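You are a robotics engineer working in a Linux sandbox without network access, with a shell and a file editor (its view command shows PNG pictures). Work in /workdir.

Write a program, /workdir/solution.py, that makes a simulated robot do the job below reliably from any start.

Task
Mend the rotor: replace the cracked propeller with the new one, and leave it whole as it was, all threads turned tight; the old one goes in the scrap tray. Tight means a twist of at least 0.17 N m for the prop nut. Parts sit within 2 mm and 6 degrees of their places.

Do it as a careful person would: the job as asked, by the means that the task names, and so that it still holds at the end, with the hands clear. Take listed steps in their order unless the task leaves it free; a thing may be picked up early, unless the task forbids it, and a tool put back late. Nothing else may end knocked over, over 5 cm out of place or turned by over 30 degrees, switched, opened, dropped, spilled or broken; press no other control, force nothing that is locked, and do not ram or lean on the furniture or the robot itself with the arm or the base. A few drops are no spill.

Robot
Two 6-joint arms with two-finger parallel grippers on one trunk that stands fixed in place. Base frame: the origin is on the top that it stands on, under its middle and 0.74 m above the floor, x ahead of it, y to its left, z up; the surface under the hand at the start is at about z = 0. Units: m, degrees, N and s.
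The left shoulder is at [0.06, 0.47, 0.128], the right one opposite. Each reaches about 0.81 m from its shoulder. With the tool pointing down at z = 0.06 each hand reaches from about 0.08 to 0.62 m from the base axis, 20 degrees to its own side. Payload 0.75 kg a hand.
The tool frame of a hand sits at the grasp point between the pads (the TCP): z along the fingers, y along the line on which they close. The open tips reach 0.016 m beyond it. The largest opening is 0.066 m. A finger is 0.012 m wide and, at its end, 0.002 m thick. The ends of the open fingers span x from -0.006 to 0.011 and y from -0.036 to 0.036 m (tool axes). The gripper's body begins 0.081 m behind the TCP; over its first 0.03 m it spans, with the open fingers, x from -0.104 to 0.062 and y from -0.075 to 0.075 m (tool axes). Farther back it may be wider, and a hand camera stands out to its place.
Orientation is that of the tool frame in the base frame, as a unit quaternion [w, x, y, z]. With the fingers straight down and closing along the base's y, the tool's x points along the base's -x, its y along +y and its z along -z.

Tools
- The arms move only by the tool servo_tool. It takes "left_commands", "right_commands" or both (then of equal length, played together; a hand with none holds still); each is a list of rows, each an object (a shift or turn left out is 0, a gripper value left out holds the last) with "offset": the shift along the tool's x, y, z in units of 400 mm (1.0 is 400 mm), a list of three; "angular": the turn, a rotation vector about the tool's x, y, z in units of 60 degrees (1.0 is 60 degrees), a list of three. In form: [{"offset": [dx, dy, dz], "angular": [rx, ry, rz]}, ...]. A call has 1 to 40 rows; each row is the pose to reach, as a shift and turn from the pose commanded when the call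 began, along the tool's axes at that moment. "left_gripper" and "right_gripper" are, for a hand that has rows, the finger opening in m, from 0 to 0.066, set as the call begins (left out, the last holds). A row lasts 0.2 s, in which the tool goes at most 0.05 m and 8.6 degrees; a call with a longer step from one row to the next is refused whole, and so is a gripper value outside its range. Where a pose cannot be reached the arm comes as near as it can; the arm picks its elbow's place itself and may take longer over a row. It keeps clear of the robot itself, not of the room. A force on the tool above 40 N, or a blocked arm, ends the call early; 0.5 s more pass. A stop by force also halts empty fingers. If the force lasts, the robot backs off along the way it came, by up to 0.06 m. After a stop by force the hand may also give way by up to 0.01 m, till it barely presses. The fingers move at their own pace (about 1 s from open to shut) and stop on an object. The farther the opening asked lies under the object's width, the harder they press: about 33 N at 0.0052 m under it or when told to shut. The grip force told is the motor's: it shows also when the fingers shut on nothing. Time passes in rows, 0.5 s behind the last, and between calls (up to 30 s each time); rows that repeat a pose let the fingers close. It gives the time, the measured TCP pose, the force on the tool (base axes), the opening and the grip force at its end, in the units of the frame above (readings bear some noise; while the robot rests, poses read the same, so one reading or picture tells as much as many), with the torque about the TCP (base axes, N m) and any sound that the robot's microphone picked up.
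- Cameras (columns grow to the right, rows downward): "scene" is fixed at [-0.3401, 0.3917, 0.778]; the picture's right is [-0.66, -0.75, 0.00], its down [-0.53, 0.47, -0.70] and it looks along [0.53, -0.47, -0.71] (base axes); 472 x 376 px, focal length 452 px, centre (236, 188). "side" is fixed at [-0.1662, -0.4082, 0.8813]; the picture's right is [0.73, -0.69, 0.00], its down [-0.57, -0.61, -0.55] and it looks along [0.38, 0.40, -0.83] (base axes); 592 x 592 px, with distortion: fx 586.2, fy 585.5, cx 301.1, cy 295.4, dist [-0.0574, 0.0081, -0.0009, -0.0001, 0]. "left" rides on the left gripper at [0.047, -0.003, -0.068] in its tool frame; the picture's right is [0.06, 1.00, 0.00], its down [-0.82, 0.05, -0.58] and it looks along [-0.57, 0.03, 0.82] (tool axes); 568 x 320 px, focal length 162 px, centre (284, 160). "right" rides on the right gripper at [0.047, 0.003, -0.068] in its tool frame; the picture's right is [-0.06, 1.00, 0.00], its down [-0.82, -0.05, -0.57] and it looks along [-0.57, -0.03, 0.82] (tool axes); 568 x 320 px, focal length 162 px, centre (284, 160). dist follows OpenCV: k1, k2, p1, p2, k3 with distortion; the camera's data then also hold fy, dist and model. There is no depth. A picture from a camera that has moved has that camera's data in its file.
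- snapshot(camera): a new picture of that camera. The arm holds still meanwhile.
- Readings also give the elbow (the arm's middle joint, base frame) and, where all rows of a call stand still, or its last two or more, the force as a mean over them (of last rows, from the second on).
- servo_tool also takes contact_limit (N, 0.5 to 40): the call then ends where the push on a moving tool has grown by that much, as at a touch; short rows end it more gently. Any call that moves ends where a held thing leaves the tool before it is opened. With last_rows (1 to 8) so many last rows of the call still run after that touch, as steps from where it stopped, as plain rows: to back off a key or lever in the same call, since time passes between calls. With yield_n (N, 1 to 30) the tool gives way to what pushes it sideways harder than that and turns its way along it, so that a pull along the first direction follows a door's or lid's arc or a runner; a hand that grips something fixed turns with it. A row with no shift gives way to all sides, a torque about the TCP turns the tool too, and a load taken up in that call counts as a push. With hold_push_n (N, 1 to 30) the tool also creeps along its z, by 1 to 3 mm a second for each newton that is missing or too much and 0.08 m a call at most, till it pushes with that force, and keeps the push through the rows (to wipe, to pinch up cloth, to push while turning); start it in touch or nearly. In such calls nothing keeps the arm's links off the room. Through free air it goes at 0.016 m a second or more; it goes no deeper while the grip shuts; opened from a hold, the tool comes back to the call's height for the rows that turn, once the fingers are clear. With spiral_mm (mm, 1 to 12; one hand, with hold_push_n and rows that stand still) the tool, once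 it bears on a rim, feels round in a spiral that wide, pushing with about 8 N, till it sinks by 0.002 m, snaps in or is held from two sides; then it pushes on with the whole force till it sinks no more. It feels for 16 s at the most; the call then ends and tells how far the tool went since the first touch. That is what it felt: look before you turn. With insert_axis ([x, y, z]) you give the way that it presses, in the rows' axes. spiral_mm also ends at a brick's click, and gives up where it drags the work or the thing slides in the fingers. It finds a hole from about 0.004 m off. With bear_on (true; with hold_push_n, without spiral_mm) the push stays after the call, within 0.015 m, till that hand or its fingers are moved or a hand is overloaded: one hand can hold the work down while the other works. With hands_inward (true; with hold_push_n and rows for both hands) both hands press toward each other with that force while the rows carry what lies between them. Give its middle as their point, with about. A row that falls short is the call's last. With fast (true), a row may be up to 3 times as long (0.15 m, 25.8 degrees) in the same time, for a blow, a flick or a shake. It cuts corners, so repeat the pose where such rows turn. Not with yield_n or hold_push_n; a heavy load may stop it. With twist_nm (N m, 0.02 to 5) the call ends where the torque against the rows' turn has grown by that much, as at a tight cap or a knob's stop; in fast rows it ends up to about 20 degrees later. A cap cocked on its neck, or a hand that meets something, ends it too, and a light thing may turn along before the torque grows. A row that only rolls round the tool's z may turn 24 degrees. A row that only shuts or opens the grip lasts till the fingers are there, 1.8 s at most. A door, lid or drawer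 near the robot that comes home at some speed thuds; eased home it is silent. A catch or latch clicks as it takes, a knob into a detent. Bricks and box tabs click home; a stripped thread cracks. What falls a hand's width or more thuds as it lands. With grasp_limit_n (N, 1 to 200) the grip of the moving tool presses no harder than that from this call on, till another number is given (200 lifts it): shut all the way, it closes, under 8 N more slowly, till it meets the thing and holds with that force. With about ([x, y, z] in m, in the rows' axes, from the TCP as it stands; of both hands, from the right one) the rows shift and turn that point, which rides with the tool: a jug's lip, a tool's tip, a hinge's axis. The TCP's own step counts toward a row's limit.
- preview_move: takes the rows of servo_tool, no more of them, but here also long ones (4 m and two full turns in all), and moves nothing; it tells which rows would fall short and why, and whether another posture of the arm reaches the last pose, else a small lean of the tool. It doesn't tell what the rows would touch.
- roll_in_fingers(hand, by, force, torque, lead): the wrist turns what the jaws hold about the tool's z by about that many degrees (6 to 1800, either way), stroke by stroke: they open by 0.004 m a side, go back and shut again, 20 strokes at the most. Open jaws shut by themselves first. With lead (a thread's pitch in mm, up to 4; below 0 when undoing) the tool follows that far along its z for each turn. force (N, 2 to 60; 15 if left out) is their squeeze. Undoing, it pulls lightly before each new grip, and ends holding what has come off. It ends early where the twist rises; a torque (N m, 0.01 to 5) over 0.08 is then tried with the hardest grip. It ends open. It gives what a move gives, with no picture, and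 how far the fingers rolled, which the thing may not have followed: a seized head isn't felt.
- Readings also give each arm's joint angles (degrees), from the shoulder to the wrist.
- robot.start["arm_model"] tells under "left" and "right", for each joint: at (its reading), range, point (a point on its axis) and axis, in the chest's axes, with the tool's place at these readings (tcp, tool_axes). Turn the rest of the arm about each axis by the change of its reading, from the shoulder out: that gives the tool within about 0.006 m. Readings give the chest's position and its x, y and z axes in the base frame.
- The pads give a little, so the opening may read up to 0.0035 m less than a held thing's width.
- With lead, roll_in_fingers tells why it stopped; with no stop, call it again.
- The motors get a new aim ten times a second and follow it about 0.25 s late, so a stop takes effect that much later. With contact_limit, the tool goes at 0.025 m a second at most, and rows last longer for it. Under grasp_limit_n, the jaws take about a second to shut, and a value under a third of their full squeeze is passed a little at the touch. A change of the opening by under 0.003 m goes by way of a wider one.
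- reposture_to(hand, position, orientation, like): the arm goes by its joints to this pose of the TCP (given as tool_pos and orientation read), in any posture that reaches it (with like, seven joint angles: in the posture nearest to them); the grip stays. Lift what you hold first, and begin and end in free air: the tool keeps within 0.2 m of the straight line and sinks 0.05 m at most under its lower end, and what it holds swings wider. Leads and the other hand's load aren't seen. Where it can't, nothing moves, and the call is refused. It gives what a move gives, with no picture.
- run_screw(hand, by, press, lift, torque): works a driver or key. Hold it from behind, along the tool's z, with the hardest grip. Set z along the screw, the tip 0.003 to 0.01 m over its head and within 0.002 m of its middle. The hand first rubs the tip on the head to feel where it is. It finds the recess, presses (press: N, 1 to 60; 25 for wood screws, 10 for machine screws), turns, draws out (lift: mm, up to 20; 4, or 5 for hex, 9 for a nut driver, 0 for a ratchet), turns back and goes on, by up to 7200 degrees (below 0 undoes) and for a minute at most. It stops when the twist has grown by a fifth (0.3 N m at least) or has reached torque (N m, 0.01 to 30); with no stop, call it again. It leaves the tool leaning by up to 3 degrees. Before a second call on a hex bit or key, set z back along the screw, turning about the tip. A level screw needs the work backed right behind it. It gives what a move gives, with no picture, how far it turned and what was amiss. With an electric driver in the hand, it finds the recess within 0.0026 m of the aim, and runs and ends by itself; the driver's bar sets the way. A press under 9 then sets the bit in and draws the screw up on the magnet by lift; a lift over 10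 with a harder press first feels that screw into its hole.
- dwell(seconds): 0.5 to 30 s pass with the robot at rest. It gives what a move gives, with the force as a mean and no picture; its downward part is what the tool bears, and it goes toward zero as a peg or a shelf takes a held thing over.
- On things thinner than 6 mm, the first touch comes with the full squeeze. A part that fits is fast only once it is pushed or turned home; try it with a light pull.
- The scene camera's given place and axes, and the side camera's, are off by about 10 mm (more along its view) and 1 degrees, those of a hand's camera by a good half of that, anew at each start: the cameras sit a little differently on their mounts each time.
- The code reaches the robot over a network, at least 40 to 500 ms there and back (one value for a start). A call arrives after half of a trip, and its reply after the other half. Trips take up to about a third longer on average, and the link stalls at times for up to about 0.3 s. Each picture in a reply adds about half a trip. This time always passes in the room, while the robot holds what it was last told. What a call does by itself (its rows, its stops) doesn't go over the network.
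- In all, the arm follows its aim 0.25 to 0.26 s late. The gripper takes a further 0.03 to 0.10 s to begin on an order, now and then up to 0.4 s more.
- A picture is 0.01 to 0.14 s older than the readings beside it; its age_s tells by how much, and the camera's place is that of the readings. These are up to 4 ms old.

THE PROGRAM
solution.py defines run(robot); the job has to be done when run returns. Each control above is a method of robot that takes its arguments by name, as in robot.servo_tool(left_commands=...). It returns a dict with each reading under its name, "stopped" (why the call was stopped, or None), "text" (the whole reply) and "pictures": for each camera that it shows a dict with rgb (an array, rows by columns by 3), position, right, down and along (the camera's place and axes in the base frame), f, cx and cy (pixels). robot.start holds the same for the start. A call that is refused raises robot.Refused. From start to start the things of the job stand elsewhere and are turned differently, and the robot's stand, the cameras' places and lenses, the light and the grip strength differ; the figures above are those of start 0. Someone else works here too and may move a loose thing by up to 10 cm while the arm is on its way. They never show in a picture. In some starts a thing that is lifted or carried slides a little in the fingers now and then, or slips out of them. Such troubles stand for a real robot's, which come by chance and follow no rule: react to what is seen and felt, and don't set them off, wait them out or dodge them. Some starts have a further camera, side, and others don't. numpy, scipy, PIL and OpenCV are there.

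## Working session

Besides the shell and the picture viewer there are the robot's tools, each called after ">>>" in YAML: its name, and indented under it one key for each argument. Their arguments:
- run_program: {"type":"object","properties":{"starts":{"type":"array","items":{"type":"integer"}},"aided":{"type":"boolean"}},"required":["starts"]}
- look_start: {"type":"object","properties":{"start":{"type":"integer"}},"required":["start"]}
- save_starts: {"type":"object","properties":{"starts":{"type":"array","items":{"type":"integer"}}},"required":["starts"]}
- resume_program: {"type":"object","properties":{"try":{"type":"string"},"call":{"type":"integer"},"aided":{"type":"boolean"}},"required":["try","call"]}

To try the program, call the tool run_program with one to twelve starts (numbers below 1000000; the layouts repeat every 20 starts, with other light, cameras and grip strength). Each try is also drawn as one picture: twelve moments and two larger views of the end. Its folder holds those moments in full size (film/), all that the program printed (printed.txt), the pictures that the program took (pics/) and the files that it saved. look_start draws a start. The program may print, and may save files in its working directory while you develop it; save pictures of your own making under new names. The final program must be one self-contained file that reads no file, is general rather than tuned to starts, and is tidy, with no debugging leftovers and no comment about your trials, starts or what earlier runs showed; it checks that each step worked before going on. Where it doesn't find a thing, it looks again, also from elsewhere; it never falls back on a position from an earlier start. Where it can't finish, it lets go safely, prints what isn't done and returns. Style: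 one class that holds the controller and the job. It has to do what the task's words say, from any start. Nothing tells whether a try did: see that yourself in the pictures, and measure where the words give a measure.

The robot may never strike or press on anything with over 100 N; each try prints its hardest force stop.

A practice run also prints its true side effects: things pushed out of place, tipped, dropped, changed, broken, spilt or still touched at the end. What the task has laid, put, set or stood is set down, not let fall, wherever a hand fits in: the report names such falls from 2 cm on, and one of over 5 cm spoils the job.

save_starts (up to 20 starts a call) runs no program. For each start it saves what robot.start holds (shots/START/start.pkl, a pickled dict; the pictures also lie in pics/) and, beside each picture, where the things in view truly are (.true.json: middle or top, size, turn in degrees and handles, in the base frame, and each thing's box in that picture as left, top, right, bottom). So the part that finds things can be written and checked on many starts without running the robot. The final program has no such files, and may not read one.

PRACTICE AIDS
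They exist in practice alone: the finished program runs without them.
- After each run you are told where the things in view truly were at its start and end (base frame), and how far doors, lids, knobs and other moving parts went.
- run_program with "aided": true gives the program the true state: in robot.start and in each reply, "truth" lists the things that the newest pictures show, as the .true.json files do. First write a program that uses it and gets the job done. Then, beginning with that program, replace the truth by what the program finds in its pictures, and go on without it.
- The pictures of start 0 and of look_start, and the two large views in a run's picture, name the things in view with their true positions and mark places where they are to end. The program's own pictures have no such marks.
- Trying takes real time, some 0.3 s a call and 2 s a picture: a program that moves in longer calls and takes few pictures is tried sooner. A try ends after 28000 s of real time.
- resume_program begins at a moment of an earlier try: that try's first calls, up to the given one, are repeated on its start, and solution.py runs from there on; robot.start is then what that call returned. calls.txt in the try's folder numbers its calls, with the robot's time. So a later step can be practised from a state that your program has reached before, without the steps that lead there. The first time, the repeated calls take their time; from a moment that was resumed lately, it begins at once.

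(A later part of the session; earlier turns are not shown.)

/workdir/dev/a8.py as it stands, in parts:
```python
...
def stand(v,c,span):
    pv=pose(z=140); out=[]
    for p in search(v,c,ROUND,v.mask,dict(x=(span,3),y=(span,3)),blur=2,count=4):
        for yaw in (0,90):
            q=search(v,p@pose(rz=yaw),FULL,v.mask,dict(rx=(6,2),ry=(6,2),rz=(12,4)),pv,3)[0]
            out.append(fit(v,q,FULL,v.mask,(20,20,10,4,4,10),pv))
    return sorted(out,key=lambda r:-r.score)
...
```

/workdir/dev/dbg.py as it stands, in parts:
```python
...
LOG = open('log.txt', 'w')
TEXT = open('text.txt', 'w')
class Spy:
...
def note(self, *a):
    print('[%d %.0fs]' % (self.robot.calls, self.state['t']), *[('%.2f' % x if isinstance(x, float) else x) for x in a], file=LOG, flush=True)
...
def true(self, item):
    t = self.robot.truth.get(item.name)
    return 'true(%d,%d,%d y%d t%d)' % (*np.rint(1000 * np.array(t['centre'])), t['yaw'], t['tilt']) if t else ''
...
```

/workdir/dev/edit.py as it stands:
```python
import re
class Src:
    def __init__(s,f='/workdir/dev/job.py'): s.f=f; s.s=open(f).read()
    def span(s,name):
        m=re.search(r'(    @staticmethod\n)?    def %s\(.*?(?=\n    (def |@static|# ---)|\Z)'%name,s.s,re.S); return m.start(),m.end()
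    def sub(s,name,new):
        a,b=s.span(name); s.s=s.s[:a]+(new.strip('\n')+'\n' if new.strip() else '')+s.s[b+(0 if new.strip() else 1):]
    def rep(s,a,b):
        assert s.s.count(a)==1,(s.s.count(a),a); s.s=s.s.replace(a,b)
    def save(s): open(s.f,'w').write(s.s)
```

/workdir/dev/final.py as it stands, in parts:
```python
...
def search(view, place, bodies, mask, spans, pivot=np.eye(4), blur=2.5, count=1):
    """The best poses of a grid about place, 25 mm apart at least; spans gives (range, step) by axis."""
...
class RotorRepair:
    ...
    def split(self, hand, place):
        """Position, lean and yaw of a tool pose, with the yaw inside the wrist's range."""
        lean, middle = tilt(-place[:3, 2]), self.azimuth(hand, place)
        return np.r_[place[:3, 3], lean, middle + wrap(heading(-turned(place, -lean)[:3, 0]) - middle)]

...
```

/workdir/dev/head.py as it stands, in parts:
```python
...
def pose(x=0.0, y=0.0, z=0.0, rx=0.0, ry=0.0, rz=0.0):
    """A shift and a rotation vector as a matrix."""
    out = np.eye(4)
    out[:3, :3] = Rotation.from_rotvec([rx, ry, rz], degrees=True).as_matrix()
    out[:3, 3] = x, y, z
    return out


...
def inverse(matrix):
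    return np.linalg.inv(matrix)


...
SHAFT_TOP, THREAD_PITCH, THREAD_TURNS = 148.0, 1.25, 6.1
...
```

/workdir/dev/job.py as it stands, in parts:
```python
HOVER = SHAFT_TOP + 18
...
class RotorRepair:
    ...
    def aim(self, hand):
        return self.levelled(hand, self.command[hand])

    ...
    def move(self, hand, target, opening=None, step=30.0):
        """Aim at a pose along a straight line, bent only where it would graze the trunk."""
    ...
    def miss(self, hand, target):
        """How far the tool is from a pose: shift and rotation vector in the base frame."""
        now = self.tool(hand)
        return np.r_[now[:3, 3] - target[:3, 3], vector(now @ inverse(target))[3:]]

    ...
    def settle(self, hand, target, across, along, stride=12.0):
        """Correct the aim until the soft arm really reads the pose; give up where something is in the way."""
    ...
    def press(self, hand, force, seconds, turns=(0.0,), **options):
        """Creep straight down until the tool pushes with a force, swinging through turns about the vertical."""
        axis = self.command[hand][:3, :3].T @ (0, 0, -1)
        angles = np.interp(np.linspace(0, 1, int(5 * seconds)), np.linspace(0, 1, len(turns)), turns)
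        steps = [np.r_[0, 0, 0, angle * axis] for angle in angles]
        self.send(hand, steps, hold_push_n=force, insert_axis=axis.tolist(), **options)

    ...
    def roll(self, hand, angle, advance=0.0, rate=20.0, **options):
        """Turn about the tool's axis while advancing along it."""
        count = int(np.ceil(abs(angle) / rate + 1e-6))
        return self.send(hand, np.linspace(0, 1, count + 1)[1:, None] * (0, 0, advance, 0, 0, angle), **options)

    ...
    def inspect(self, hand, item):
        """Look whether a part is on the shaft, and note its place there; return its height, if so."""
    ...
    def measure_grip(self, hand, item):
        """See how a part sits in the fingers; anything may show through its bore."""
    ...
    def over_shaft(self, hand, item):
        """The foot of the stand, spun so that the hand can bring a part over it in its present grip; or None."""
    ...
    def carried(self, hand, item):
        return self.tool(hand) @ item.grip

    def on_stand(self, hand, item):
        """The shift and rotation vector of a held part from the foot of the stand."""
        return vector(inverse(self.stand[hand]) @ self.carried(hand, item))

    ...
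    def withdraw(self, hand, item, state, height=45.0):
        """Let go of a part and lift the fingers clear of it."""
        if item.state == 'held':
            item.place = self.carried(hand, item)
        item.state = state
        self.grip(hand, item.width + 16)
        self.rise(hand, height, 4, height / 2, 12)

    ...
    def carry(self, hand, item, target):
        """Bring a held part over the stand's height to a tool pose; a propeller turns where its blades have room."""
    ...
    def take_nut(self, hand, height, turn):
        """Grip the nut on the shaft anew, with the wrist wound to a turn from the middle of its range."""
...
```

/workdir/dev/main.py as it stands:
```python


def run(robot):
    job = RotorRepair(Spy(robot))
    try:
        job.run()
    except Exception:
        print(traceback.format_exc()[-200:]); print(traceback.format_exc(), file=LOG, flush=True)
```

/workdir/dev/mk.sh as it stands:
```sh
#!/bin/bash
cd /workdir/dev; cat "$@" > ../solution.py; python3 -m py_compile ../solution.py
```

>>> run_program:
  starts: [300,301,302,303,304,305,306,307,308,309,310,311]

```text
start 300: the program ran to its end; ended at 508 s after 347 calls; force stops 0; side effects: none; picture: runs/025_start300/film.png
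truly, at the start (base frame, m): new propeller middle [0.142, -0.246, 0.007], turned -161.0 degrees; prop washer middle [0.2, 0.01, 0.13], turned -90.0 degrees; prop nut middle [0.2, 0.01, 0.144], turned -90.0 degrees; cracked propeller middle [0.2, 0.01, 0.119], turned -90.0 degrees; scrap tray top [0.255, 0.26, 0.004], turned -90.0 degrees; leaflet middle [0.494, -0.093, 0.133], turned -84.0 degrees; scrap tray middle [0.255, 0.26, 0.014], turned -90.0 degrees; peg board middle [0.23, -0.23, 0.008], turned -90.0 degrees
truly, at the end (base frame, m): new propeller middle [0.2, 0.01, 0.119], turned -90.0 degrees; prop washer middle [0.2, 0.01, 0.13], turned 163.0 degrees; prop nut middle [0.2, 0.01, 0.144], turned 133.0 degrees; cracked propeller middle [0.256, 0.26, 0.011], turned 0.0 degrees; scrap tray top [0.255, 0.26, 0.004], turned -90.0 degrees; scrap tray middle [0.255, 0.26, 0.014], turned -90.0 degrees; peg board middle [0.23, -0.23, 0.008], turned -90.0 degrees; leaflet middle [0.494, -0.093, 0.133], turned -84.0 degrees

start 301: the program ran to its end; ended at 527 s after 371 calls; force stops 0; side effects: none; picture: runs/025_start301/film.png
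truly, at the start (base frame, m): new propeller middle [0.215, -0.311, 0.012], turned -57.0 degrees; prop washer middle [0.25, 0.01, 0.13], turned -90.0 degrees; prop nut middle [0.25, 0.01, 0.144], turned -90.0 degrees; cracked propeller middle [0.25, 0.01, 0.119], turned -90.0 degrees; scrap tray top [0.305, 0.26, 0.004], turned -90.0 degrees; peg board middle [0.254, -0.269, 0.008], turned -65.0 degrees; leaflet middle [0.516, -0.077, 0.133], turned -93.0 degrees; scrap tray middle [0.305, 0.26, 0.014], turned -90.0 degrees
truly, at the end (base frame, m): new propeller middle [0.25, 0.01, 0.119], turned -90.0 degrees; prop washer middle [0.25, 0.01, 0.13], turned -91.0 degrees; prop nut middle [0.25, 0.01, 0.144], turned 135.0 degrees; cracked propeller middle [0.303, 0.255, 0.011], turned 0.0 degrees; scrap tray top [0.305, 0.26, 0.004], turned -90.0 degrees; peg board middle [0.261, -0.263, 0.008], turned -61.0 degrees; scrap tray middle [0.305, 0.26, 0.014], turned -90.0 degrees

start 302: the program ran to its end; ended at 580 s after 374 calls; force stops 0; side effects: none; picture: runs/025_start302/film.png
truly, at the start (base frame, m): new propeller middle [0.12, -0.27, 0.007], turned 61.0 degrees; prop washer middle [0.3, -0.04, 0.13], turned -90.0 degrees; prop nut middle [0.3, -0.04, 0.144], turned -90.0 degrees; cracked propeller middle [0.3, -0.04, 0.119], turned -90.0 degrees; scrap tray top [0.355, 0.21, 0.004], turned -90.0 degrees; peg board middle [0.192, -0.231, 0.008], turned -66.0 degrees; leaflet middle [0.567, -0.199, 0.133], turned -77.0 degrees; scrap tray middle [0.355, 0.21, 0.014], turned -90.0 degrees
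truly, at the end (base frame, m): new propeller middle [0.3, -0.04, 0.119], turned 90.0 degrees; prop washer middle [0.3, -0.04, 0.13], turned -73.0 degrees; prop nut middle [0.3, -0.04, 0.144], turned 157.0 degrees; cracked propeller middle [0.355, 0.215, 0.011], turned -2.0 degrees; scrap tray top [0.356, 0.217, 0.004], turned -90.0 degrees; peg board middle [0.192, -0.231, 0.008], turned -66.0 degrees; scrap tray middle [0.356, 0.217, 0.014], turned -90.0 degrees; leaflet middle [0.567, -0.199, 0.133], turned -77.0 degrees

start 303: the program ran to its end; ended at 559 s after 354 calls; force stops 0; side effects: none; picture: runs/025_start303/film.png
truly, at the start (base frame, m): new propeller middle [0.229, -0.357, 0.013], turned 68.0 degrees; prop washer middle [0.2, 0.01, 0.13], turned -90.0 degrees; prop nut middle [0.2, 0.01, 0.144], turned -90.0 degrees; cracked propeller middle [0.2, 0.01, 0.119], turned -90.0 degrees; scrap tray top [0.255, 0.26, 0.004], turned -90.0 degrees; leaflet middle [0.534, -0.101, 0.133], turned -90.0 degrees; peg board middle [0.173, -0.288, 0.008], turned -82.0 degrees; scrap tray middle [0.255, 0.26, 0.014], turned -90.0 degrees
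truly, at the end (base frame, m): new propeller middle [0.2, 0.01, 0.119], turned 90.0 degrees; prop washer middle [0.2, 0.01, 0.13], turned 158.0 degrees; prop nut middle [0.2, 0.01, 0.144], turned 124.0 degrees; cracked propeller middle [0.253, 0.26, 0.011], turned -2.0 degrees; scrap tray top [0.255, 0.266, 0.004], turned -90.0 degrees; scrap tray middle [0.255, 0.266, 0.014], turned -90.0 degrees; peg board middle [0.173, -0.288, 0.008], turned -82.0 degrees

start 304: the program ran to its end; ended at 572 s after 385 calls; force stops 0; side effects: none; picture: runs/025_start304/film.png
truly, at the start (base frame, m): new propeller middle [0.253, -0.274, 0.012], turned -136.0 degrees; prop washer middle [0.3, 0.06, 0.13], turned -90.0 degrees; prop nut middle [0.3, 0.06, 0.144], turned -90.0 degrees; cracked propeller middle [0.3, 0.06, 0.119], turned -90.0 degrees; scrap tray top [0.355, 0.31, 0.004], turned -90.0 degrees; peg board middle [0.311, -0.202, 0.008], turned -107.0 degrees; scrap tray middle [0.355, 0.31, 0.014], turned -90.0 degrees; leaflet middle [0.661, 0.139, 0.133], turned -91.0 degrees
truly, at the end (base frame, m): new propeller middle [0.3, 0.06, 0.119], turned -91.0 degrees; prop washer middle [0.3, 0.06, 0.13], turned -92.0 degrees; prop nut middle [0.3, 0.06, 0.144], turned 147.0 degrees; cracked propeller middle [0.354, 0.308, 0.011], turned -1.0 degrees; scrap tray top [0.355, 0.31, 0.004], turned -90.0 degrees; scrap tray middle [0.355, 0.31, 0.014], turned -90.0 degrees; peg board middle [0.314, -0.203, 0.008], turned -105.0 degrees

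start 305: the program ran to its end; ended at 584 s after 371 calls; force stops 0; side effects: none; picture: runs/025_start305/film.png
truly, at the start (base frame, m): new propeller middle [0.312, -0.189, 0.007], turned -53.0 degrees; prop washer middle [0.2, -0.04, 0.13], turned -90.0 degrees; prop nut middle [0.2, -0.04, 0.144], turned -90.0 degrees; cracked propeller middle [0.2, -0.04, 0.119], turned -90.0 degrees; scrap tray top [0.255, 0.21, 0.004], turned -90.0 degrees; leaflet middle [0.523, -0.225, 0.133], turned -90.0 degrees; scrap tray middle [0.255, 0.21, 0.014], turned -90.0 degrees; peg board middle [0.23, -0.28, 0.008], turned -90.0 degrees
truly, at the end (base frame, m): new propeller middle [0.2, -0.04, 0.119], turned -90.0 degrees; prop washer middle [0.2, -0.04, 0.13], turned -99.0 degrees; prop nut middle [0.2, -0.04, 0.144], turned 139.0 degrees; cracked propeller middle [0.251, 0.205, 0.011], turned 0.0 degrees; scrap tray top [0.255, 0.21, 0.004], turned -90.0 degrees; peg board middle [0.23, -0.28, 0.008], turned -90.0 degrees; scrap tray middle [0.255, 0.21, 0.014], turned -90.0 degrees; leaflet middle [0.523, -0.225, 0.133], turned -90.0 degrees

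start 306: the program ran to its end; ended at 538 s after 359 calls; force stops 0; side effects: none; picture: runs/025_start306/film.png
truly, at the start (base frame, m): new propeller middle [0.228, -0.335, 0.013], turned 33.0 degrees; prop washer middle [0.25, 0.01, 0.13], turned -90.0 degrees; prop nut middle [0.25, 0.01, 0.144], turned -90.0 degrees; cracked propeller middle [0.25, 0.01, 0.119], turned -90.0 degrees; scrap tray top [0.305, 0.26, 0.004], turned -90.0 degrees; scrap tray middle [0.305, 0.26, 0.014], turned -90.0 degrees; peg board middle [0.169, -0.296, 0.008], turned -66.0 degrees; leaflet middle [0.586, -0.087, 0.133], turned -91.0 degrees
truly, at the end (base frame, m): new propeller middle [0.25, 0.01, 0.119], turned 89.0 degrees; prop washer middle [0.25, 0.01, 0.13], turned -107.0 degrees; prop nut middle [0.25, 0.01, 0.144], turned 124.0 degrees; cracked propeller middle [0.302, 0.263, 0.011], turned 0.0 degrees; scrap tray top [0.305, 0.266, 0.004], turned -90.0 degrees; peg board middle [0.169, -0.296, 0.008], turned -66.0 degrees; scrap tray middle [0.305, 0.266, 0.014], turned -90.0 degrees

start 307: the program ran to its end; ended at 523 s after 358 calls; force stops 0; side effects: none; picture: runs/025_start307/film.png
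truly, at the start (base frame, m): new propeller middle [0.158, -0.248, 0.013], turned -65.0 degrees; prop washer middle [0.2, -0.04, 0.13], turned -90.0 degrees; prop nut middle [0.2, -0.04, 0.144], turned -90.0 degrees; cracked propeller middle [0.2, -0.04, 0.119], turned -90.0 degrees; scrap tray top [0.255, 0.21, 0.004], turned -90.0 degrees; leaflet middle [0.467, -0.16, 0.133], turned -95.0 degrees; scrap tray middle [0.255, 0.21, 0.014], turned -90.0 degrees; peg board middle [0.148, -0.302, 0.008], turned -106.0 degrees
truly, at the end (base frame, m): new propeller middle [0.2, -0.04, 0.119], turned -90.0 degrees; prop washer middle [0.2, -0.04, 0.13], turned -19.0 degrees; prop nut middle [0.2, -0.04, 0.144], turned 137.0 degrees; cracked propeller middle [0.252, 0.211, 0.011], turned 2.0 degrees; scrap tray top [0.255, 0.21, 0.004], turned -90.0 degrees; peg board middle [0.153, -0.298, 0.008], turned -106.0 degrees; scrap tray middle [0.255, 0.21, 0.014], turned -90.0 degrees; leaflet middle [0.467, -0.16, 0.133], turned -95.0 degrees

start 308: the program ran to its end; ended at 550 s after 362 calls; force stops 0; side effects: none; picture: runs/025_start308/film.png
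truly, at the start (base frame, m): new propeller middle [0.228, -0.301, 0.012], turned 91.0 degrees; prop washer middle [0.25, 0.01, 0.13], turned -90.0 degrees; prop nut middle [0.25, 0.01, 0.144], turned -90.0 degrees; cracked propeller middle [0.25, 0.01, 0.119], turned -90.0 degrees; scrap tray top [0.305, 0.26, 0.004], turned -90.0 degrees; leaflet middle [0.511, -0.127, 0.133], turned -101.0 degrees; peg board middle [0.231, -0.214, 0.008], turned -84.0 degrees; scrap tray middle [0.305, 0.26, 0.014], turned -90.0 degrees
truly, at the end (base frame, m): new propeller middle [0.25, 0.01, 0.119], turned 90.0 degrees; prop washer middle [0.25, 0.01, 0.13], turned -86.0 degrees; prop nut middle [0.25, 0.01, 0.144], turned 140.0 degrees; cracked propeller middle [0.307, 0.258, 0.011], turned 1.0 degrees; scrap tray top [0.305, 0.26, 0.004], turned -90.0 degrees; scrap tray middle [0.305, 0.26, 0.014], turned -90.0 degrees; peg board middle [0.238, -0.213, 0.008], turned -84.0 degrees; leaflet middle [0.511, -0.127, 0.133], turned -101.0 degrees

start 309: the program ran to its end; ended at 522 s after 352 calls; force stops 0; side effects: none; picture: runs/025_start309/film.png
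truly, at the start (base frame, m): new propeller middle [0.177, -0.235, 0.013], turned 177.0 degrees; prop washer middle [0.2, 0.01, 0.13], turned -90.0 degrees; prop nut middle [0.2, 0.01, 0.144], turned -90.0 degrees; cracked propeller middle [0.2, 0.01, 0.119], turned -90.0 degrees; scrap tray top [0.255, 0.26, 0.004], turned -90.0 degrees; leaflet middle [0.487, -0.137, 0.133], turned -89.0 degrees; scrap tray middle [0.255, 0.26, 0.014], turned -90.0 degrees; peg board middle [0.154, -0.162, 0.008], turned -72.0 degrees
truly, at the end (base frame, m): new propeller middle [0.2, 0.01, 0.119], turned -90.0 degrees; prop washer middle [0.2, 0.01, 0.13], turned 168.0 degrees; prop nut middle [0.2, 0.01, 0.144], turned 140.0 degrees; cracked propeller middle [0.254, 0.261, 0.011], turned -2.0 degrees; scrap tray top [0.255, 0.26, 0.004], turned -90.0 degrees; scrap tray middle [0.255, 0.26, 0.014], turned -90.0 degrees; peg board middle [0.154, -0.168, 0.008], turned -72.0 degrees; leaflet middle [0.487, -0.137, 0.133], turned -89.0 degrees

start 310: the program ran to its end; ended at 612 s after 358 calls; force stops 0; side effects: none; picture: runs/025_start310/film.png
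truly, at the start (base frame, m): new propeller middle [0.233, -0.239, 0.013], turned -176.0 degrees; prop washer middle [0.3, -0.04, 0.13], turned -90.0 degrees; prop nut middle [0.3, -0.04, 0.144], turned -90.0 degrees; cracked propeller middle [0.3, -0.04, 0.119], turned -90.0 degrees; scrap tray top [0.355, 0.21, 0.004], turned -90.0 degrees; peg board middle [0.279, -0.205, 0.008], turned -95.0 degrees; scrap tray middle [0.355, 0.21, 0.014], turned -90.0 degrees; leaflet middle [0.586, -0.113, 0.133], turned -79.0 degrees
truly, at the end (base frame, m): new propeller middle [0.3, -0.04, 0.119], turned -90.0 degrees; prop washer middle [0.3, -0.04, 0.13], turned -89.0 degrees; prop nut middle [0.3, -0.04, 0.144], turned 149.0 degrees; cracked propeller middle [0.355, 0.226, 0.011], turned 2.0 degrees; scrap tray top [0.355, 0.217, 0.004], turned -90.0 degrees; peg board middle [0.278, -0.199, 0.008], turned -95.0 degrees; scrap tray middle [0.355, 0.217, 0.014], turned -90.0 degrees

start 311: the program ran to its end; ended at 626 s after 366 calls; force stops 0; side effects: none; picture: runs/025_start311/film.png
truly, at the start (base frame, m): new propeller middle [0.148, -0.304, 0.007], turned 148.0 degrees; prop washer middle [0.25, 0.01, 0.13], turned -90.0 degrees; prop nut middle [0.25, 0.01, 0.144], turned -90.0 degrees; cracked propeller middle [0.25, 0.01, 0.119], turned -90.0 degrees; scrap tray top [0.305, 0.26, 0.004], turned -90.0 degrees; leaflet middle [0.514, -0.09, 0.133], turned -101.0 degrees; peg board middle [0.28, -0.23, 0.008], turned -90.0 degrees; scrap tray middle [0.305, 0.26, 0.014], turned -90.0 degrees
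truly, at the end (base frame, m): new propeller middle [0.25, 0.01, 0.119], turned -90.0 degrees; prop washer middle [0.25, 0.01, 0.13], turned -108.0 degrees; prop nut middle [0.25, 0.01, 0.144], turned 138.0 degrees; cracked propeller middle [0.307, 0.26, 0.011], turned 0.0 degrees; scrap tray top [0.305, 0.26, 0.004], turned -90.0 degrees; scrap tray middle [0.305, 0.26, 0.014], turned -90.0 degrees; peg board middle [0.28, -0.23, 0.008], turned -90.0 degrees
```

```bash
cd /workdir; wc -c runs/025_start*/printed.txt; cp solution.py dev/final_v1.py; cat > dev/brk.py <<'E'


def breakaway(job, tag):
    hand, nut = job.fitter, job.nut
    job.inspect(hand, nut)
    job.take_nut(hand, nut.seat, -60)
    out = []
    for _ in range(22):
        job.roll(hand, -2.0)
        out.append(job.state[hand + '_torque'][2])
    job.note('BREAKAWAY', tag, np.array(out), job.true(nut))
    job.withdraw(hand, nut, 'on')
_survey = RotorRepair.survey
def survey(self):
    _survey(self); breakaway(self, 'original')
RotorRepair.survey = survey
def run(robot):
    job = RotorRepair(Spy(robot))
    try:
        job.run(); breakaway(job, 'mine')
    except Exception:
        print(traceback.format_exc()[-200:]); print(traceback.format_exc(), file=LOG, flush=True)
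E
dev/mk.sh head.py job.py dbg.py brk.py
```

```text
0 runs/025_start300/printed.txt
0 runs/025_start301/printed.txt
0 runs/025_start302/printed.txt
0 runs/025_start303/printed.txt
0 runs/025_start304/printed.txt
0 runs/025_start305/printed.txt
0 runs/025_start306/printed.txt
0 runs/025_start307/printed.txt
0 runs/025_start308/printed.txt
0 runs/025_start309/printed.txt
0 runs/025_start310/printed.txt
0 runs/025_start311/printed.txt
0 total
```

View /workdir/runs/025_start310/film.png

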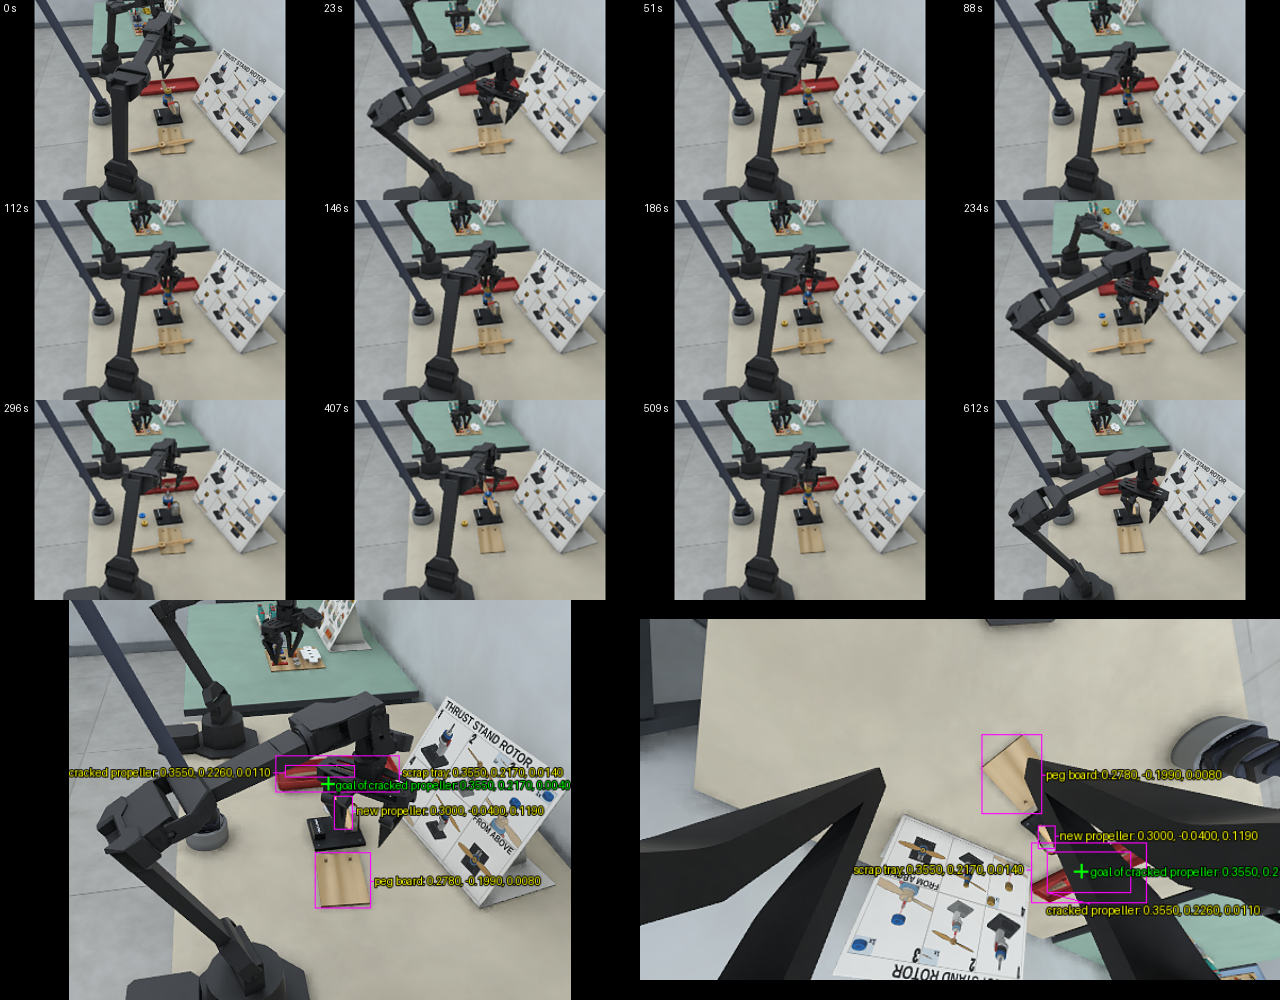

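>>> run_program:
  starts: [400,402]
  aided: true

```text
start 400: the program ran to its end; ended at 602 s after 443 calls; force stops 0; side effects: none; picture: runs/026_start400/film.png
truly, at the start (base frame, m): new propeller middle [0.142, -0.246, 0.007], turned -161.0 degrees; prop washer middle [0.2, 0.01, 0.13], turned -90.0 degrees; prop nut middle [0.2, 0.01, 0.144], turned -90.0 degrees; cracked propeller middle [0.2, 0.01, 0.119], turned -90.0 degrees; scrap tray top [0.255, 0.26, 0.004], turned -90.0 degrees; leaflet middle [0.494, -0.093, 0.133], turned -84.0 degrees; peg board middle [0.23, -0.23, 0.008], turned -90.0 degrees; scrap tray middle [0.255, 0.26, 0.014], turned -90.0 degrees
truly, at the end (base frame, m): new propeller middle [0.2, 0.01, 0.119], turned -90.0 degrees; prop washer middle [0.2, 0.01, 0.13], turned -154.0 degrees; prop nut middle [0.2, 0.01, 0.144], turned -136.0 degrees; cracked propeller middle [0.256, 0.258, 0.011], turned -1.0 degrees; scrap tray top [0.255, 0.26, 0.004], turned -90.0 degrees; peg board middle [0.23, -0.23, 0.008], turned -90.0 degrees; scrap tray middle [0.255, 0.26, 0.014], turned -90.0 degrees; leaflet middle [0.494, -0.093, 0.133], turned -84.0 degrees

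start 402: the program ran to its end; ended at 614 s after 466 calls; force stops 0; side effects: none; picture: runs/026_start402/film.png
truly, at the start (base frame, m): new propeller middle [0.12, -0.27, 0.007], turned 61.0 degrees; prop washer middle [0.3, -0.04, 0.13], turned -90.0 degrees; prop nut middle [0.3, -0.04, 0.144], turned -90.0 degrees; cracked propeller middle [0.3, -0.04, 0.119], turned -90.0 degrees; scrap tray top [0.355, 0.21, 0.004], turned -90.0 degrees; peg board middle [0.192, -0.231, 0.008], turned -66.0 degrees; scrap tray middle [0.355, 0.21, 0.014], turned -90.0 degrees; leaflet middle [0.567, -0.2, 0.133], turned -77.0 degrees
truly, at the end (base frame, m): new propeller middle [0.3, -0.04, 0.119], turned 91.0 degrees; prop washer middle [0.3, -0.04, 0.13], turned -92.0 degrees; prop nut middle [0.3, -0.04, 0.144], turned -100.0 degrees; cracked propeller middle [0.357, 0.215, 0.011], turned -1.0 degrees; scrap tray top [0.355, 0.216, 0.004], turned -90.0 degrees; peg board middle [0.192, -0.231, 0.008], turned -66.0 degrees; scrap tray middle [0.355, 0.216, 0.014], turned -90.0 degrees; leaflet middle [0.567, -0.2, 0.133], turned -77.0 degrees
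```

```bash
cd /workdir; grep -h "BREAKAWAY\|twists\|MISHAP" runs/026_start*/log.txt | cut -c1-260
```

```text
[67 72s] BREAKAWAY original [-0.35 -0.38 -0.37 -0.35 -0.3  -0.32 -0.26 -0.26 -0.2  -0.18 -0.15 -0.13 -0.11 -0.13 -0.06 -0.02 -0.04 -0.06 -0.02 -0.05 -0.02 -0.06] true(200,10,144 y-47 t0)
[398 559s]   twists [0.24 0.2  0.28 0.25 0.26 0.17 0.13 0.25 0.32 0.31 0.36] true(200,10,144 y-175 t0)
[439 598s] BREAKAWAY mine [-0.15 -0.21 -0.29 -0.32 -0.32 -0.3  -0.25 -0.29 -0.22 -0.21 -0.15 -0.14 -0.13 -0.1  -0.06 -0.06 -0.02 -0.07 -0.07 -0.05 -0.03 -0.05] true(200,10,144 y-136 t0)
[60 65s] BREAKAWAY original [-0.3  -0.28 -0.27 -0.23 -0.14 -0.25 -0.29 -0.38 -0.32 -0.34 -0.38 -0.37 -0.31 -0.25 -0.26 -0.2  -0.22 -0.17 -0.12 -0.1  -0.05 -0.06] true(300,-40,144 y-61 t0)
[304 385s] MISHAP the prop nut does not come over the shaft [ 281.4   -24.2   162.8    92.5  -153.54   -3.54] true(284,-29,157 y-145 t2)
[420 570s]   twists [0.07 0.23 0.34 0.36 0.36] true(300,-40,144 y-144 t0)
[462 610s] BREAKAWAY mine [-0.39 -0.34 -0.32 -0.28 -0.24 -0.26 -0.19 -0.17 -0.19 -0.11 -0.08 -0.1  -0.08 -0.03 -0.07 -0.07 -0.06 -0.05 -0.05 -0.03 -0.03 -0.04] true(300,-40,144 y-100 t0)
```

```bash
cd /workdir; grep -A42 "===== fit_nut" runs/026_start402/log.txt | head -46 | cut -c1-250; grep -E "^(29[0-9]|30[0-9]) " runs/026_start402/text.txt | cut -c1-200
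```

```text
[275 357s] ===== fit_nut prop nut
[277 358s] stand right v054 [297.79 -34.93 137.09   0.02   0.    -0.07] 0.80 [0.   0.6  0.   0.   0.21 0.92 0.67 0.   0.   0.87 0.   1.   0.   0.91]
[280 361s] spot prop nut v055 [179.74  27.73  -0.73   1.56  -0.71   7.26] 0.78 true(183,23,10 y-117 t0)
[280 361s]   approach prop nut 8 0.41 [179.74  27.73  15.27   0.    -0.     0.    90.  ]
[282 363s] part prop nut v056 [180.    31.42 -13.07  -0.02   0.03   0.01] 0.80 [1.   0.75] true(183,23,10 y-117 t0)
[282 363s]   approach prop nut 8 0.42 [180.01  31.42   2.93  -0.02   0.03   0.    90.01]
[284 364s] part prop nut v057 [180.05  28.95  -5.02  -0.13   0.12   0.06] 0.88 [1.   0.84] true(183,23,10 y-117 t0)
[292 371s]   settle right 2.2/35.3/0.5 1.2/24.7/0.4 1.0/12.6/0.4 1.4/3.5/0.4 1.6/0.3/0.3 1.4/-0.9/0.3 1.2/-0.9/0.2 0.8/-1.2/0.3
[294 375s]   seized prop nut [-1.18 -0.39  3.22  0.67 -0.17  0.43] F [-0.  2. 10.] Tz 0.04 w 27.7 j6 -13.8
[298 378s]   settle right 0.4/-19.9/1.2 3.1/-17.2/0.3 2.0/-7.0/0.2 1.7/-4.4/0.5
[299 378s] grip prop nut v058 [ 0.37 -0.46  0.74 -1.02 -1.05 -0.05] 0.95 [1.   0.93] depth 16.6 true(184,23,25 y-117 t2)
[301 381s] grip prop nut v059 [-0.1   0.19 -0.1   0.35  0.4  -0.2 ] 0.88 [1.   0.82] depth 16.5 true(185,27,152 y-117 t2)
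[303 384s] grip prop nut v060 [-0.06 -0.83  0.51 -1.5   0.07  0.1 ] 0.93 [1.  0.9] depth 17.1 true(284,-28,157 y-145 t2)
[304 385s]   UNSETTLED right 20.2/-6.9/3.1 19.5/-6.4/2.8 F [-6. 24.  1.] Tz 0.04 w 27.5 j6 0.5
[304 385s]   over [-17.24  10.32 147.64  -1.78   2.43 -28.32] true(284,-29,157 y-145 t2)
[304 385s] MISHAP the prop nut does not come over the shaft [ 281.4   -24.2   162.8    92.5  -153.54   -3.54] true(284,-29,157 y-145 t2)
[304 385s] ===== fit_nut prop nut
[308 388s]   settle right 34.0/-0.8/4.1 25.8/6.2/2.2 13.6/12.6/1.6 3.3/5.9/0.7
[308 388s]   approach prop nut 8 0.62 [177.8   25.22  15.18   2.83   0.41  -0.    90.52]
[310 390s] grip prop nut v061 [ 0.01  0.6  -0.37  0.98 -0.01 -0.18] 0.89 [1.   0.83] depth 16.7 true(185,17,174 y-118 t2)
[312 392s] grip prop nut v062 [ 0.02 -0.05 -0.05 -0.21  0.02 -0.11] 0.95 [1.   0.93] depth 16.6 true(185,20,57 y-117 t3)
[312 392s]   approach prop nut 8 0.63 [177.77  24.92  15.61   2.06   0.42  -0.    90.8 ]
[314 394s]   settle right 4.3/22.9/0.8 0.7/10.3/0.3 0.4/4.0/0.2
[315 399s] pressed prop nut [177.85  26.35  -3.61   1.16  -0.2    0.16] F [0. 2. 3.] Tz 0.03 w 27.9 j6 -15.0
[320 404s]   settle right 0.3/-45.1/1.4 3.4/-39.7/0.4 1.3/-29.5/0.5 0.4/-17.3/0.3
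[324 408s] stand right v063 [297.49 -35.23 137.55   0.05  -0.22  -0.04] 0.81 [0.   0.79 0.   0.   0.14 0.94 0.6  0.   0.   0.9  0.   1.   0.   0.91]
[327 411s] spot prop nut v064 [176.77  24.75  -0.01   0.66   1.24 -10.69] 0.83 true(181,21,10 y-116 t0)
[327 411s]   approach prop nut 8 0.40 [176.77  24.75  15.99   0.    -0.     0.    90.  ]
[329 412s] part prop nut v065 [177.46  28.32 -11.77  -0.05  -0.01   0.01] 0.83 [1.   0.79] true(181,21,10 y-116 t0)
[329 412s]   approach prop nut 8 0.40 [177.45  28.34   4.23  -0.05  -0.01   0.    90.01]
[331 414s] part prop nut v066 [177.48  27.24  -6.79  -0.16  -0.09   0.05] 0.78 [1.   0.72] true(181,21,10 y-116 t0)
[336 418s]   settle right 1.3/30.6/1.0 0.3/19.7/0.4 0.0/7.4/0.4 0.7/2.4/0.3 0.6/0.9/0.3
[338 422s]   seized prop nut [-1.26  0.12  5.49  1.32  0.15  0.26] F [-1.  2.  7.] Tz -0.03 w 27.8 j6 -13.3
[342 425s]   settle right 0.3/-19.9/1.3 2.6/-14.9/0.2 0.9/-8.1/0.3 0.4/-4.7/0.5
[343 425s] grip prop nut v067 [ 0.26 -1.27  2.85 -1.79 -0.32 -0.18] 0.91 [0.99 0.87] depth 16.5 true(179,20,25 y-116 t2)
[345 428s] grip prop nut v068 [ 0.07  0.3  -0.2   0.38 -0.32 -0.01] 0.87 [1.   0.81] depth 16.3 true(181,26,153 y-116 t2)
[347 430s] grip prop nut v069 [-0.01 -0.96  0.71 -1.23 -0.03 -0.03] 0.93 [1.  0.9] depth 17.0 true(298,-39,158 y-146 t0)
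[350 433s]   settle right 2.9/-6.2/2.0 1.1/-3.1/1.1 0.6/-1.0/0.5 0.6/0.3/0.2
[350 433s]   over [  0.37  -0.24 154.27  -0.86   0.4  -29.88] true(300,-41,164 y-146 t2)
[352 438s]   pushed [  0.22  -0.3  142.14   0.69  -0.   -29.99] F [ 6. 12.  6.] Tz -0.01 w 27.8 j6 0.5 true(300,-40,151 y-145 t0) v070
[358 444s]   settle right 1.2/-2.7/3.2 2.8/5.3/1.9 1.1/2.1/0.5 0.5/2.4/0.5 0.7/-1.5/0.2
[359 446s]   seized prop nut [ 0.09  0.25  2.62  0.75 -0.54 -0.27] F [-2. -7.  2.] Tz -0.04 w 27.7 j6 -159.6
[360 456s]   turned [  0.13  -0.21 139.93  -0.96   0.11 172.02] F [-1. -2. 11.] Tz 0.06 w 27.3 j6 159.8 true(300,-40,150 y-106 t0)
[370 468s]   settle right 2.0/-6.8/1.3 0.9/-7.0/0.1 1.2/1.0/0.2 0.9/2.2/0.2 0.9/2.2/0.2 1.2/1.8/0.3 0.8/-2.3/0.3 0.8/-2.6/0.2 0.6/0.9/0.1
[371 469s]   seized prop nut [-0.11 -0.15  5.63  0.15  0.1  -0.01] F [-2. -0.  4.] Tz -0.01 w 27.7 j6 -160.0
[372 477s]   turned [  0.31  -0.01 138.82  -0.87  -1.08 171.93] F [-5. -8.  2.] Tz 0.01 w 27.7 j6 159.6 true(300,-40,149 y-65 t0)
290 servo_tool {} 369.8 [178.7  28.9  14.6] F [-2. -4.  4.] T [-0.02 -0.07 -0.04] w 41.7 []
291 servo_tool {} 370.5 [178.9  28.9  14.6] F [-3. -6.  4.] T [ 0.08 -0.09 -0.14] w 41.3 []
292 servo_tool {} 371.4 [180.   28.2  14.3] F [-4. -8.  3.] T [ 0.17  0.08 -0.03] w 41.6 []
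293 servo_tool {'hold_push_n': 2, 'insert_axis': [0.02163196544331109, 0.008051207404128449, 0.9997335825760757]} 374.0 [180.1  28.2  14.2] F [-3. -7.  6.] T [0.1  0.11 0.02] w 42.0 []
294 servo_tool {'grasp_limit_n': 200, 'right_gripper': 0.0} 375.2 [178.9  28.6  14.2] F [-0.  2. 10.] T [-0.42  0.13  0.04] w 27.7 []
295 servo_tool {} 376.0 [179.3  28.6  14.3] F [ 1.  9. -0.] T [-0.28  0.13 -0.02] w 27.7 []
296 servo_tool {} 376.8 [180.6  26.   17. ] F [-0. -1. -5.] T [ 0.24 -0.07 -0.02] w 27.7 []
297 servo_tool {} 377.6 [180.9  28.3  27.2] F [-2. -2. -4.] T [ 0.17 -0.09  0.02] w 27.7 []
298 servo_tool {} 378.3 [180.6  28.4  29.8] F [ 0. -2. -5.] T [ 0.18 -0.07  0.05] w 27.7 []
299 snapshot {'camera': 'right'} None ['taken']
300 servo_tool {} 381.0 [180.8  33.  155.8] F [-1. -1. -5.] T [ 0.17 -0.09  0.03] w 27.7 []
301 snapshot {'camera': 'right'} None ['taken']
302 servo_tool {} 383.6 [281.5 -22.9 162.3] F [-3. 14. -2.] T [0.03 0.04 0.03] w 27.7 []
303 snapshot {'camera': 'right'} None ['taken']
304 servo_tool {} 384.7 [281.4 -24.2 162.8] F [-6. 24.  1.] T [-0.05  0.2   0.04] w 27.5 []
305 servo_tool {} 385.4 [309.7 -43.  182. ] F [6. 7. 0.] T [0.1  0.   0.03] w 27.9 []
306 servo_tool {} 386.2 [303.2 -38.  189. ] F [-2. -4. -4.] T [ 0.17 -0.13  0.02] w 27.9 []
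307 servo_tool {} 387.0 [293.1 -31.1 195.4] F [ -6. -10.  -5.] T [ 0.1  -0.11 -0.01] w 27.9 []
308 servo_tool {} 387.8 [284.6 -24.8 188.7] F [-4. -9. -4.] T [ 0.16 -0.07 -0.04] w 27.9 []
309 servo_tool {} 390.0 [181.5  22.4 179. ] F [ -2. -12.  -4.] T [ 0.08 -0.06 -0.01] w 27.9 []
```

```bash
cd /workdir; python3 - <<'E'
import re,glob,numpy as np
for f in sorted(glob.glob('runs/02[0134 6]_start*/log.txt')):
    L=open(f).read().split('\n'); out=[]
    for i,l in enumerate(L):
        if '  over ' in l:
            m=re.search(r'(settle|UNSETTLED) (\w+) ([\d.]+)/(-?[\d.]+)',L[i-1])
            out.append('%s%s/%s'%(m.group(2)[0],m.group(3),m.group(4)))
    print(f[5:-8].replace('start',''),*out,end=' || ')
E
```

```text
020_0 r1.9/5.8 l3.8/11.9 l4.8/10.6 || 020_10 r1.9/4.9 r2.4/11.2 r2.4/3.4 || 020_11 r2.7/1.8 l4.0/9.4 l1.5/6.5 || 020_2 r3.5/-2.3 r2.2/5.3 r1.8/-5.3 || 020_4 r2.3/1.6 l4.0/11.6 l1.1/6.9 || 020_5 r4.5/-5.3 l2.8/10.6 l1.9/9.9 || 020_6 r3.9/2.5 l3.1/9.4 l1.0/8.0 || 020_7 || 020_8 r1.0/3.4 l3.8/12.9 l1.8/9.5 || 020_9 r2.7/1.5 l1.2/7.2 l2.3/11.0 || 021_1 r1.5/4.4 l1.1/10.3 l5.2/9.1 || 021_12 r3.6/6.8 r3.0/6.3 r2.1/5.7 || 021_13 r6.2/4.0 l2.8/9.3 l3.6/11.0 || 021_14 r1.7/-0.9 l3.0/9.8 l2.4/7.0 || 021_15 r2.7/6.3 l2.8/12.3 l2.6/-2.5 || 021_16 r3.4/9.4 l2.3/10.9 l1.5/-5.0 || 021_18 r3.4/5.5 l4.5/11.2 l2.8/-4.1 || 021_19 r3.6/5.5 l1.8/9.9 l4.5/9.4 || 021_33 r3.9/5.9 l3.4/10.2 l3.5/-2.3 || 021_7 r4.1/11.2 l2.7/11.3 l0.9/11.0 || 023_200 r5.1/3.5 l3.2/12.2 l3.8/3.6 || 023_201 r3.9/6.8 l5.5/10.9 l3.0/9.0 || 023_202 r4.7/4.6 r2.7/11.0 r3.1/-6.7 || 023_203 r4.4/6.1 l2.5/12.1 l2.8/10.5 || 023_204 r2.3/0.2 l2.7/8.5 l2.8/6.0 || 023_205 r2.9/6.1 r1.0/0.4 r4.4/-1.2 || 023_206 r1.0/1.0 l3.6/7.2 l1.2/-5.8 || 023_207 r4.0/5.4 l3.3/11.5 l2.3/10.2 || 023_208 r1.4/3.5 l3.5/12.0 l2.9/-8.8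 || 023_209 r2.9/8.3 l3.7/9.0 l3.0/10.0 || 023_210 r3.2/2.9 r1.6/5.5 r4.5/10.2 || 023_211 r2.8/3.1 l3.5/9.9 l1.4/-3.6 || 024_206 r3.3/4.1 l2.4/10.4 l13.3/-9.1 || 024_208 r1.8/4.9 l2.0/10.2 l1.3/-5.9 || 024_212 r3.5/5.7 r3.0/9.3 r2.6/-4.8 || 024_213 r3.3/5.7 l3.1/7.3 l2.4/-1.4 || 024_214 r3.8/2.4 l1.5/10.6 l3.7/-6.9 || 024_215 r2.9/6.6 l3.1/10.2 l2.0/-0.6 || 024_216 r2.3/8.8 l3.4/11.8 l2.0/-4.8 || 024_217 r4.9/7.2 r2.1/8.2 r2.6/10.4 || 024_218 r4.2/3.6 l3.2/9.6 l2.7/-0.9 || 024_219 r3.7/2.7 l3.4/11.7 l4.0/3.5 || 026_400 r3.8/2.9 l3.6/7.7 l4.9/10.8 || 026_402 r2.9/3.2 r2.7/10.4 r20.2/-6.9 r2.9/-6.2 || 
```

```bash
cd /workdir/dev; python3 - <<'E'
from edit import Src
S=Src()
S.rep('''        foot = self.over_shaft(hand, item)
        if foot is not None:
            self.carry(hand, item, foot @ pose(z=HOVER) @ inverse(item.grip))
            foot = self.over_shaft(hand, item)
        if foot is None:
            raise RuntimeError(f'the {item.name} has turned in the fingers')
        self.settle(hand, foot @ pose(z=SHAFT_TOP + 6) @ inverse(item.grip), 0.6, 3.5)
        self.note('  over', self.on_stand(hand, item), self.true(item))
        if np.hypot(*self.on_stand(hand, item)[:2]) > 2:
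            raise RuntimeError(f'the {item.name} does not come over the shaft')
        self.press(hand, 4, 4)
''','''        self.bring_over(hand, item)
        self.press(hand, 4, 4)
''')
S.rep('''    def put_on(self, hand, item, height):''','''    def bring_over(self, hand, item):
        """Line a held part up just over the shaft, making up for the arm's sag before the last stretch."""
        def above(height):
            foot = self.over_shaft(hand, item)
            if foot is None:
                raise RuntimeError(f'the {item.name} has turned in the fingers')
            return foot @ pose(z=height) @ inverse(item.grip)

        side = (self.carried(hand, item) - self.stand[hand])[:2, 3]
        self.carry(hand, item, pose(*side * 45 / max(np.linalg.norm(side), 45)) @ above(HOVER + 10))
        sag = -self.miss(hand, self.aim(hand))[2]
        self.note('  short', sag, self.on_stand(hand, item), self.true(item))
        self.move(hand, above(HOVER + max(0, sag - 6)), step=16)
        self.measure_grip(hand, item)
        self.settle(hand, above(SHAFT_TOP + 6), 0.6, 3.5)
        self.note('  over', self.on_stand(hand, item), self.true(item))
        if np.hypot(*self.on_stand(hand, item)[:2]) > 2:
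            raise RuntimeError(f'the {item.name} does not come over the shaft')

    def put_on(self, hand, item, height):''')
S.save()
E
./mk.sh head.py job.py dbg.py main.py
cat > summ.py <<'E'
import re,sys
for d in sys.argv[1:]:
    L=open(d+'/log.txt').read().split('\n'); out=[]
    for i,l in enumerate(L):
        if '  short ' in l: out.append('sag'+l.split('short')[1].split()[0][:4])
        if '  over ' in l:
            m=re.search(r'(settle|UNSETTLED) (\w+) ([\d.]+)/(-?[\d.]+)',L[i-1])
            out.append('%s%s/%s'%(m.group(2)[0],m.group(3),m.group(4)))
        if 'twists' in l: out.append('tw'+l.split('twists')[1].split(']')[0].split()[-1])
    print(d[5:].replace('start',''),*out)
    for l in L:
        if re.search('MISHAP|GAVE|TEXT|UNSETTLED|SPIRAL|WIGGLED',l) and 'torque grew' not in l: print('      ',re.sub(r'(\S+/\S+/\S+ )+(?=\S+/\S+/\S+ )','.. ',l.strip())[:170])
E
```

```text
(no output)
```

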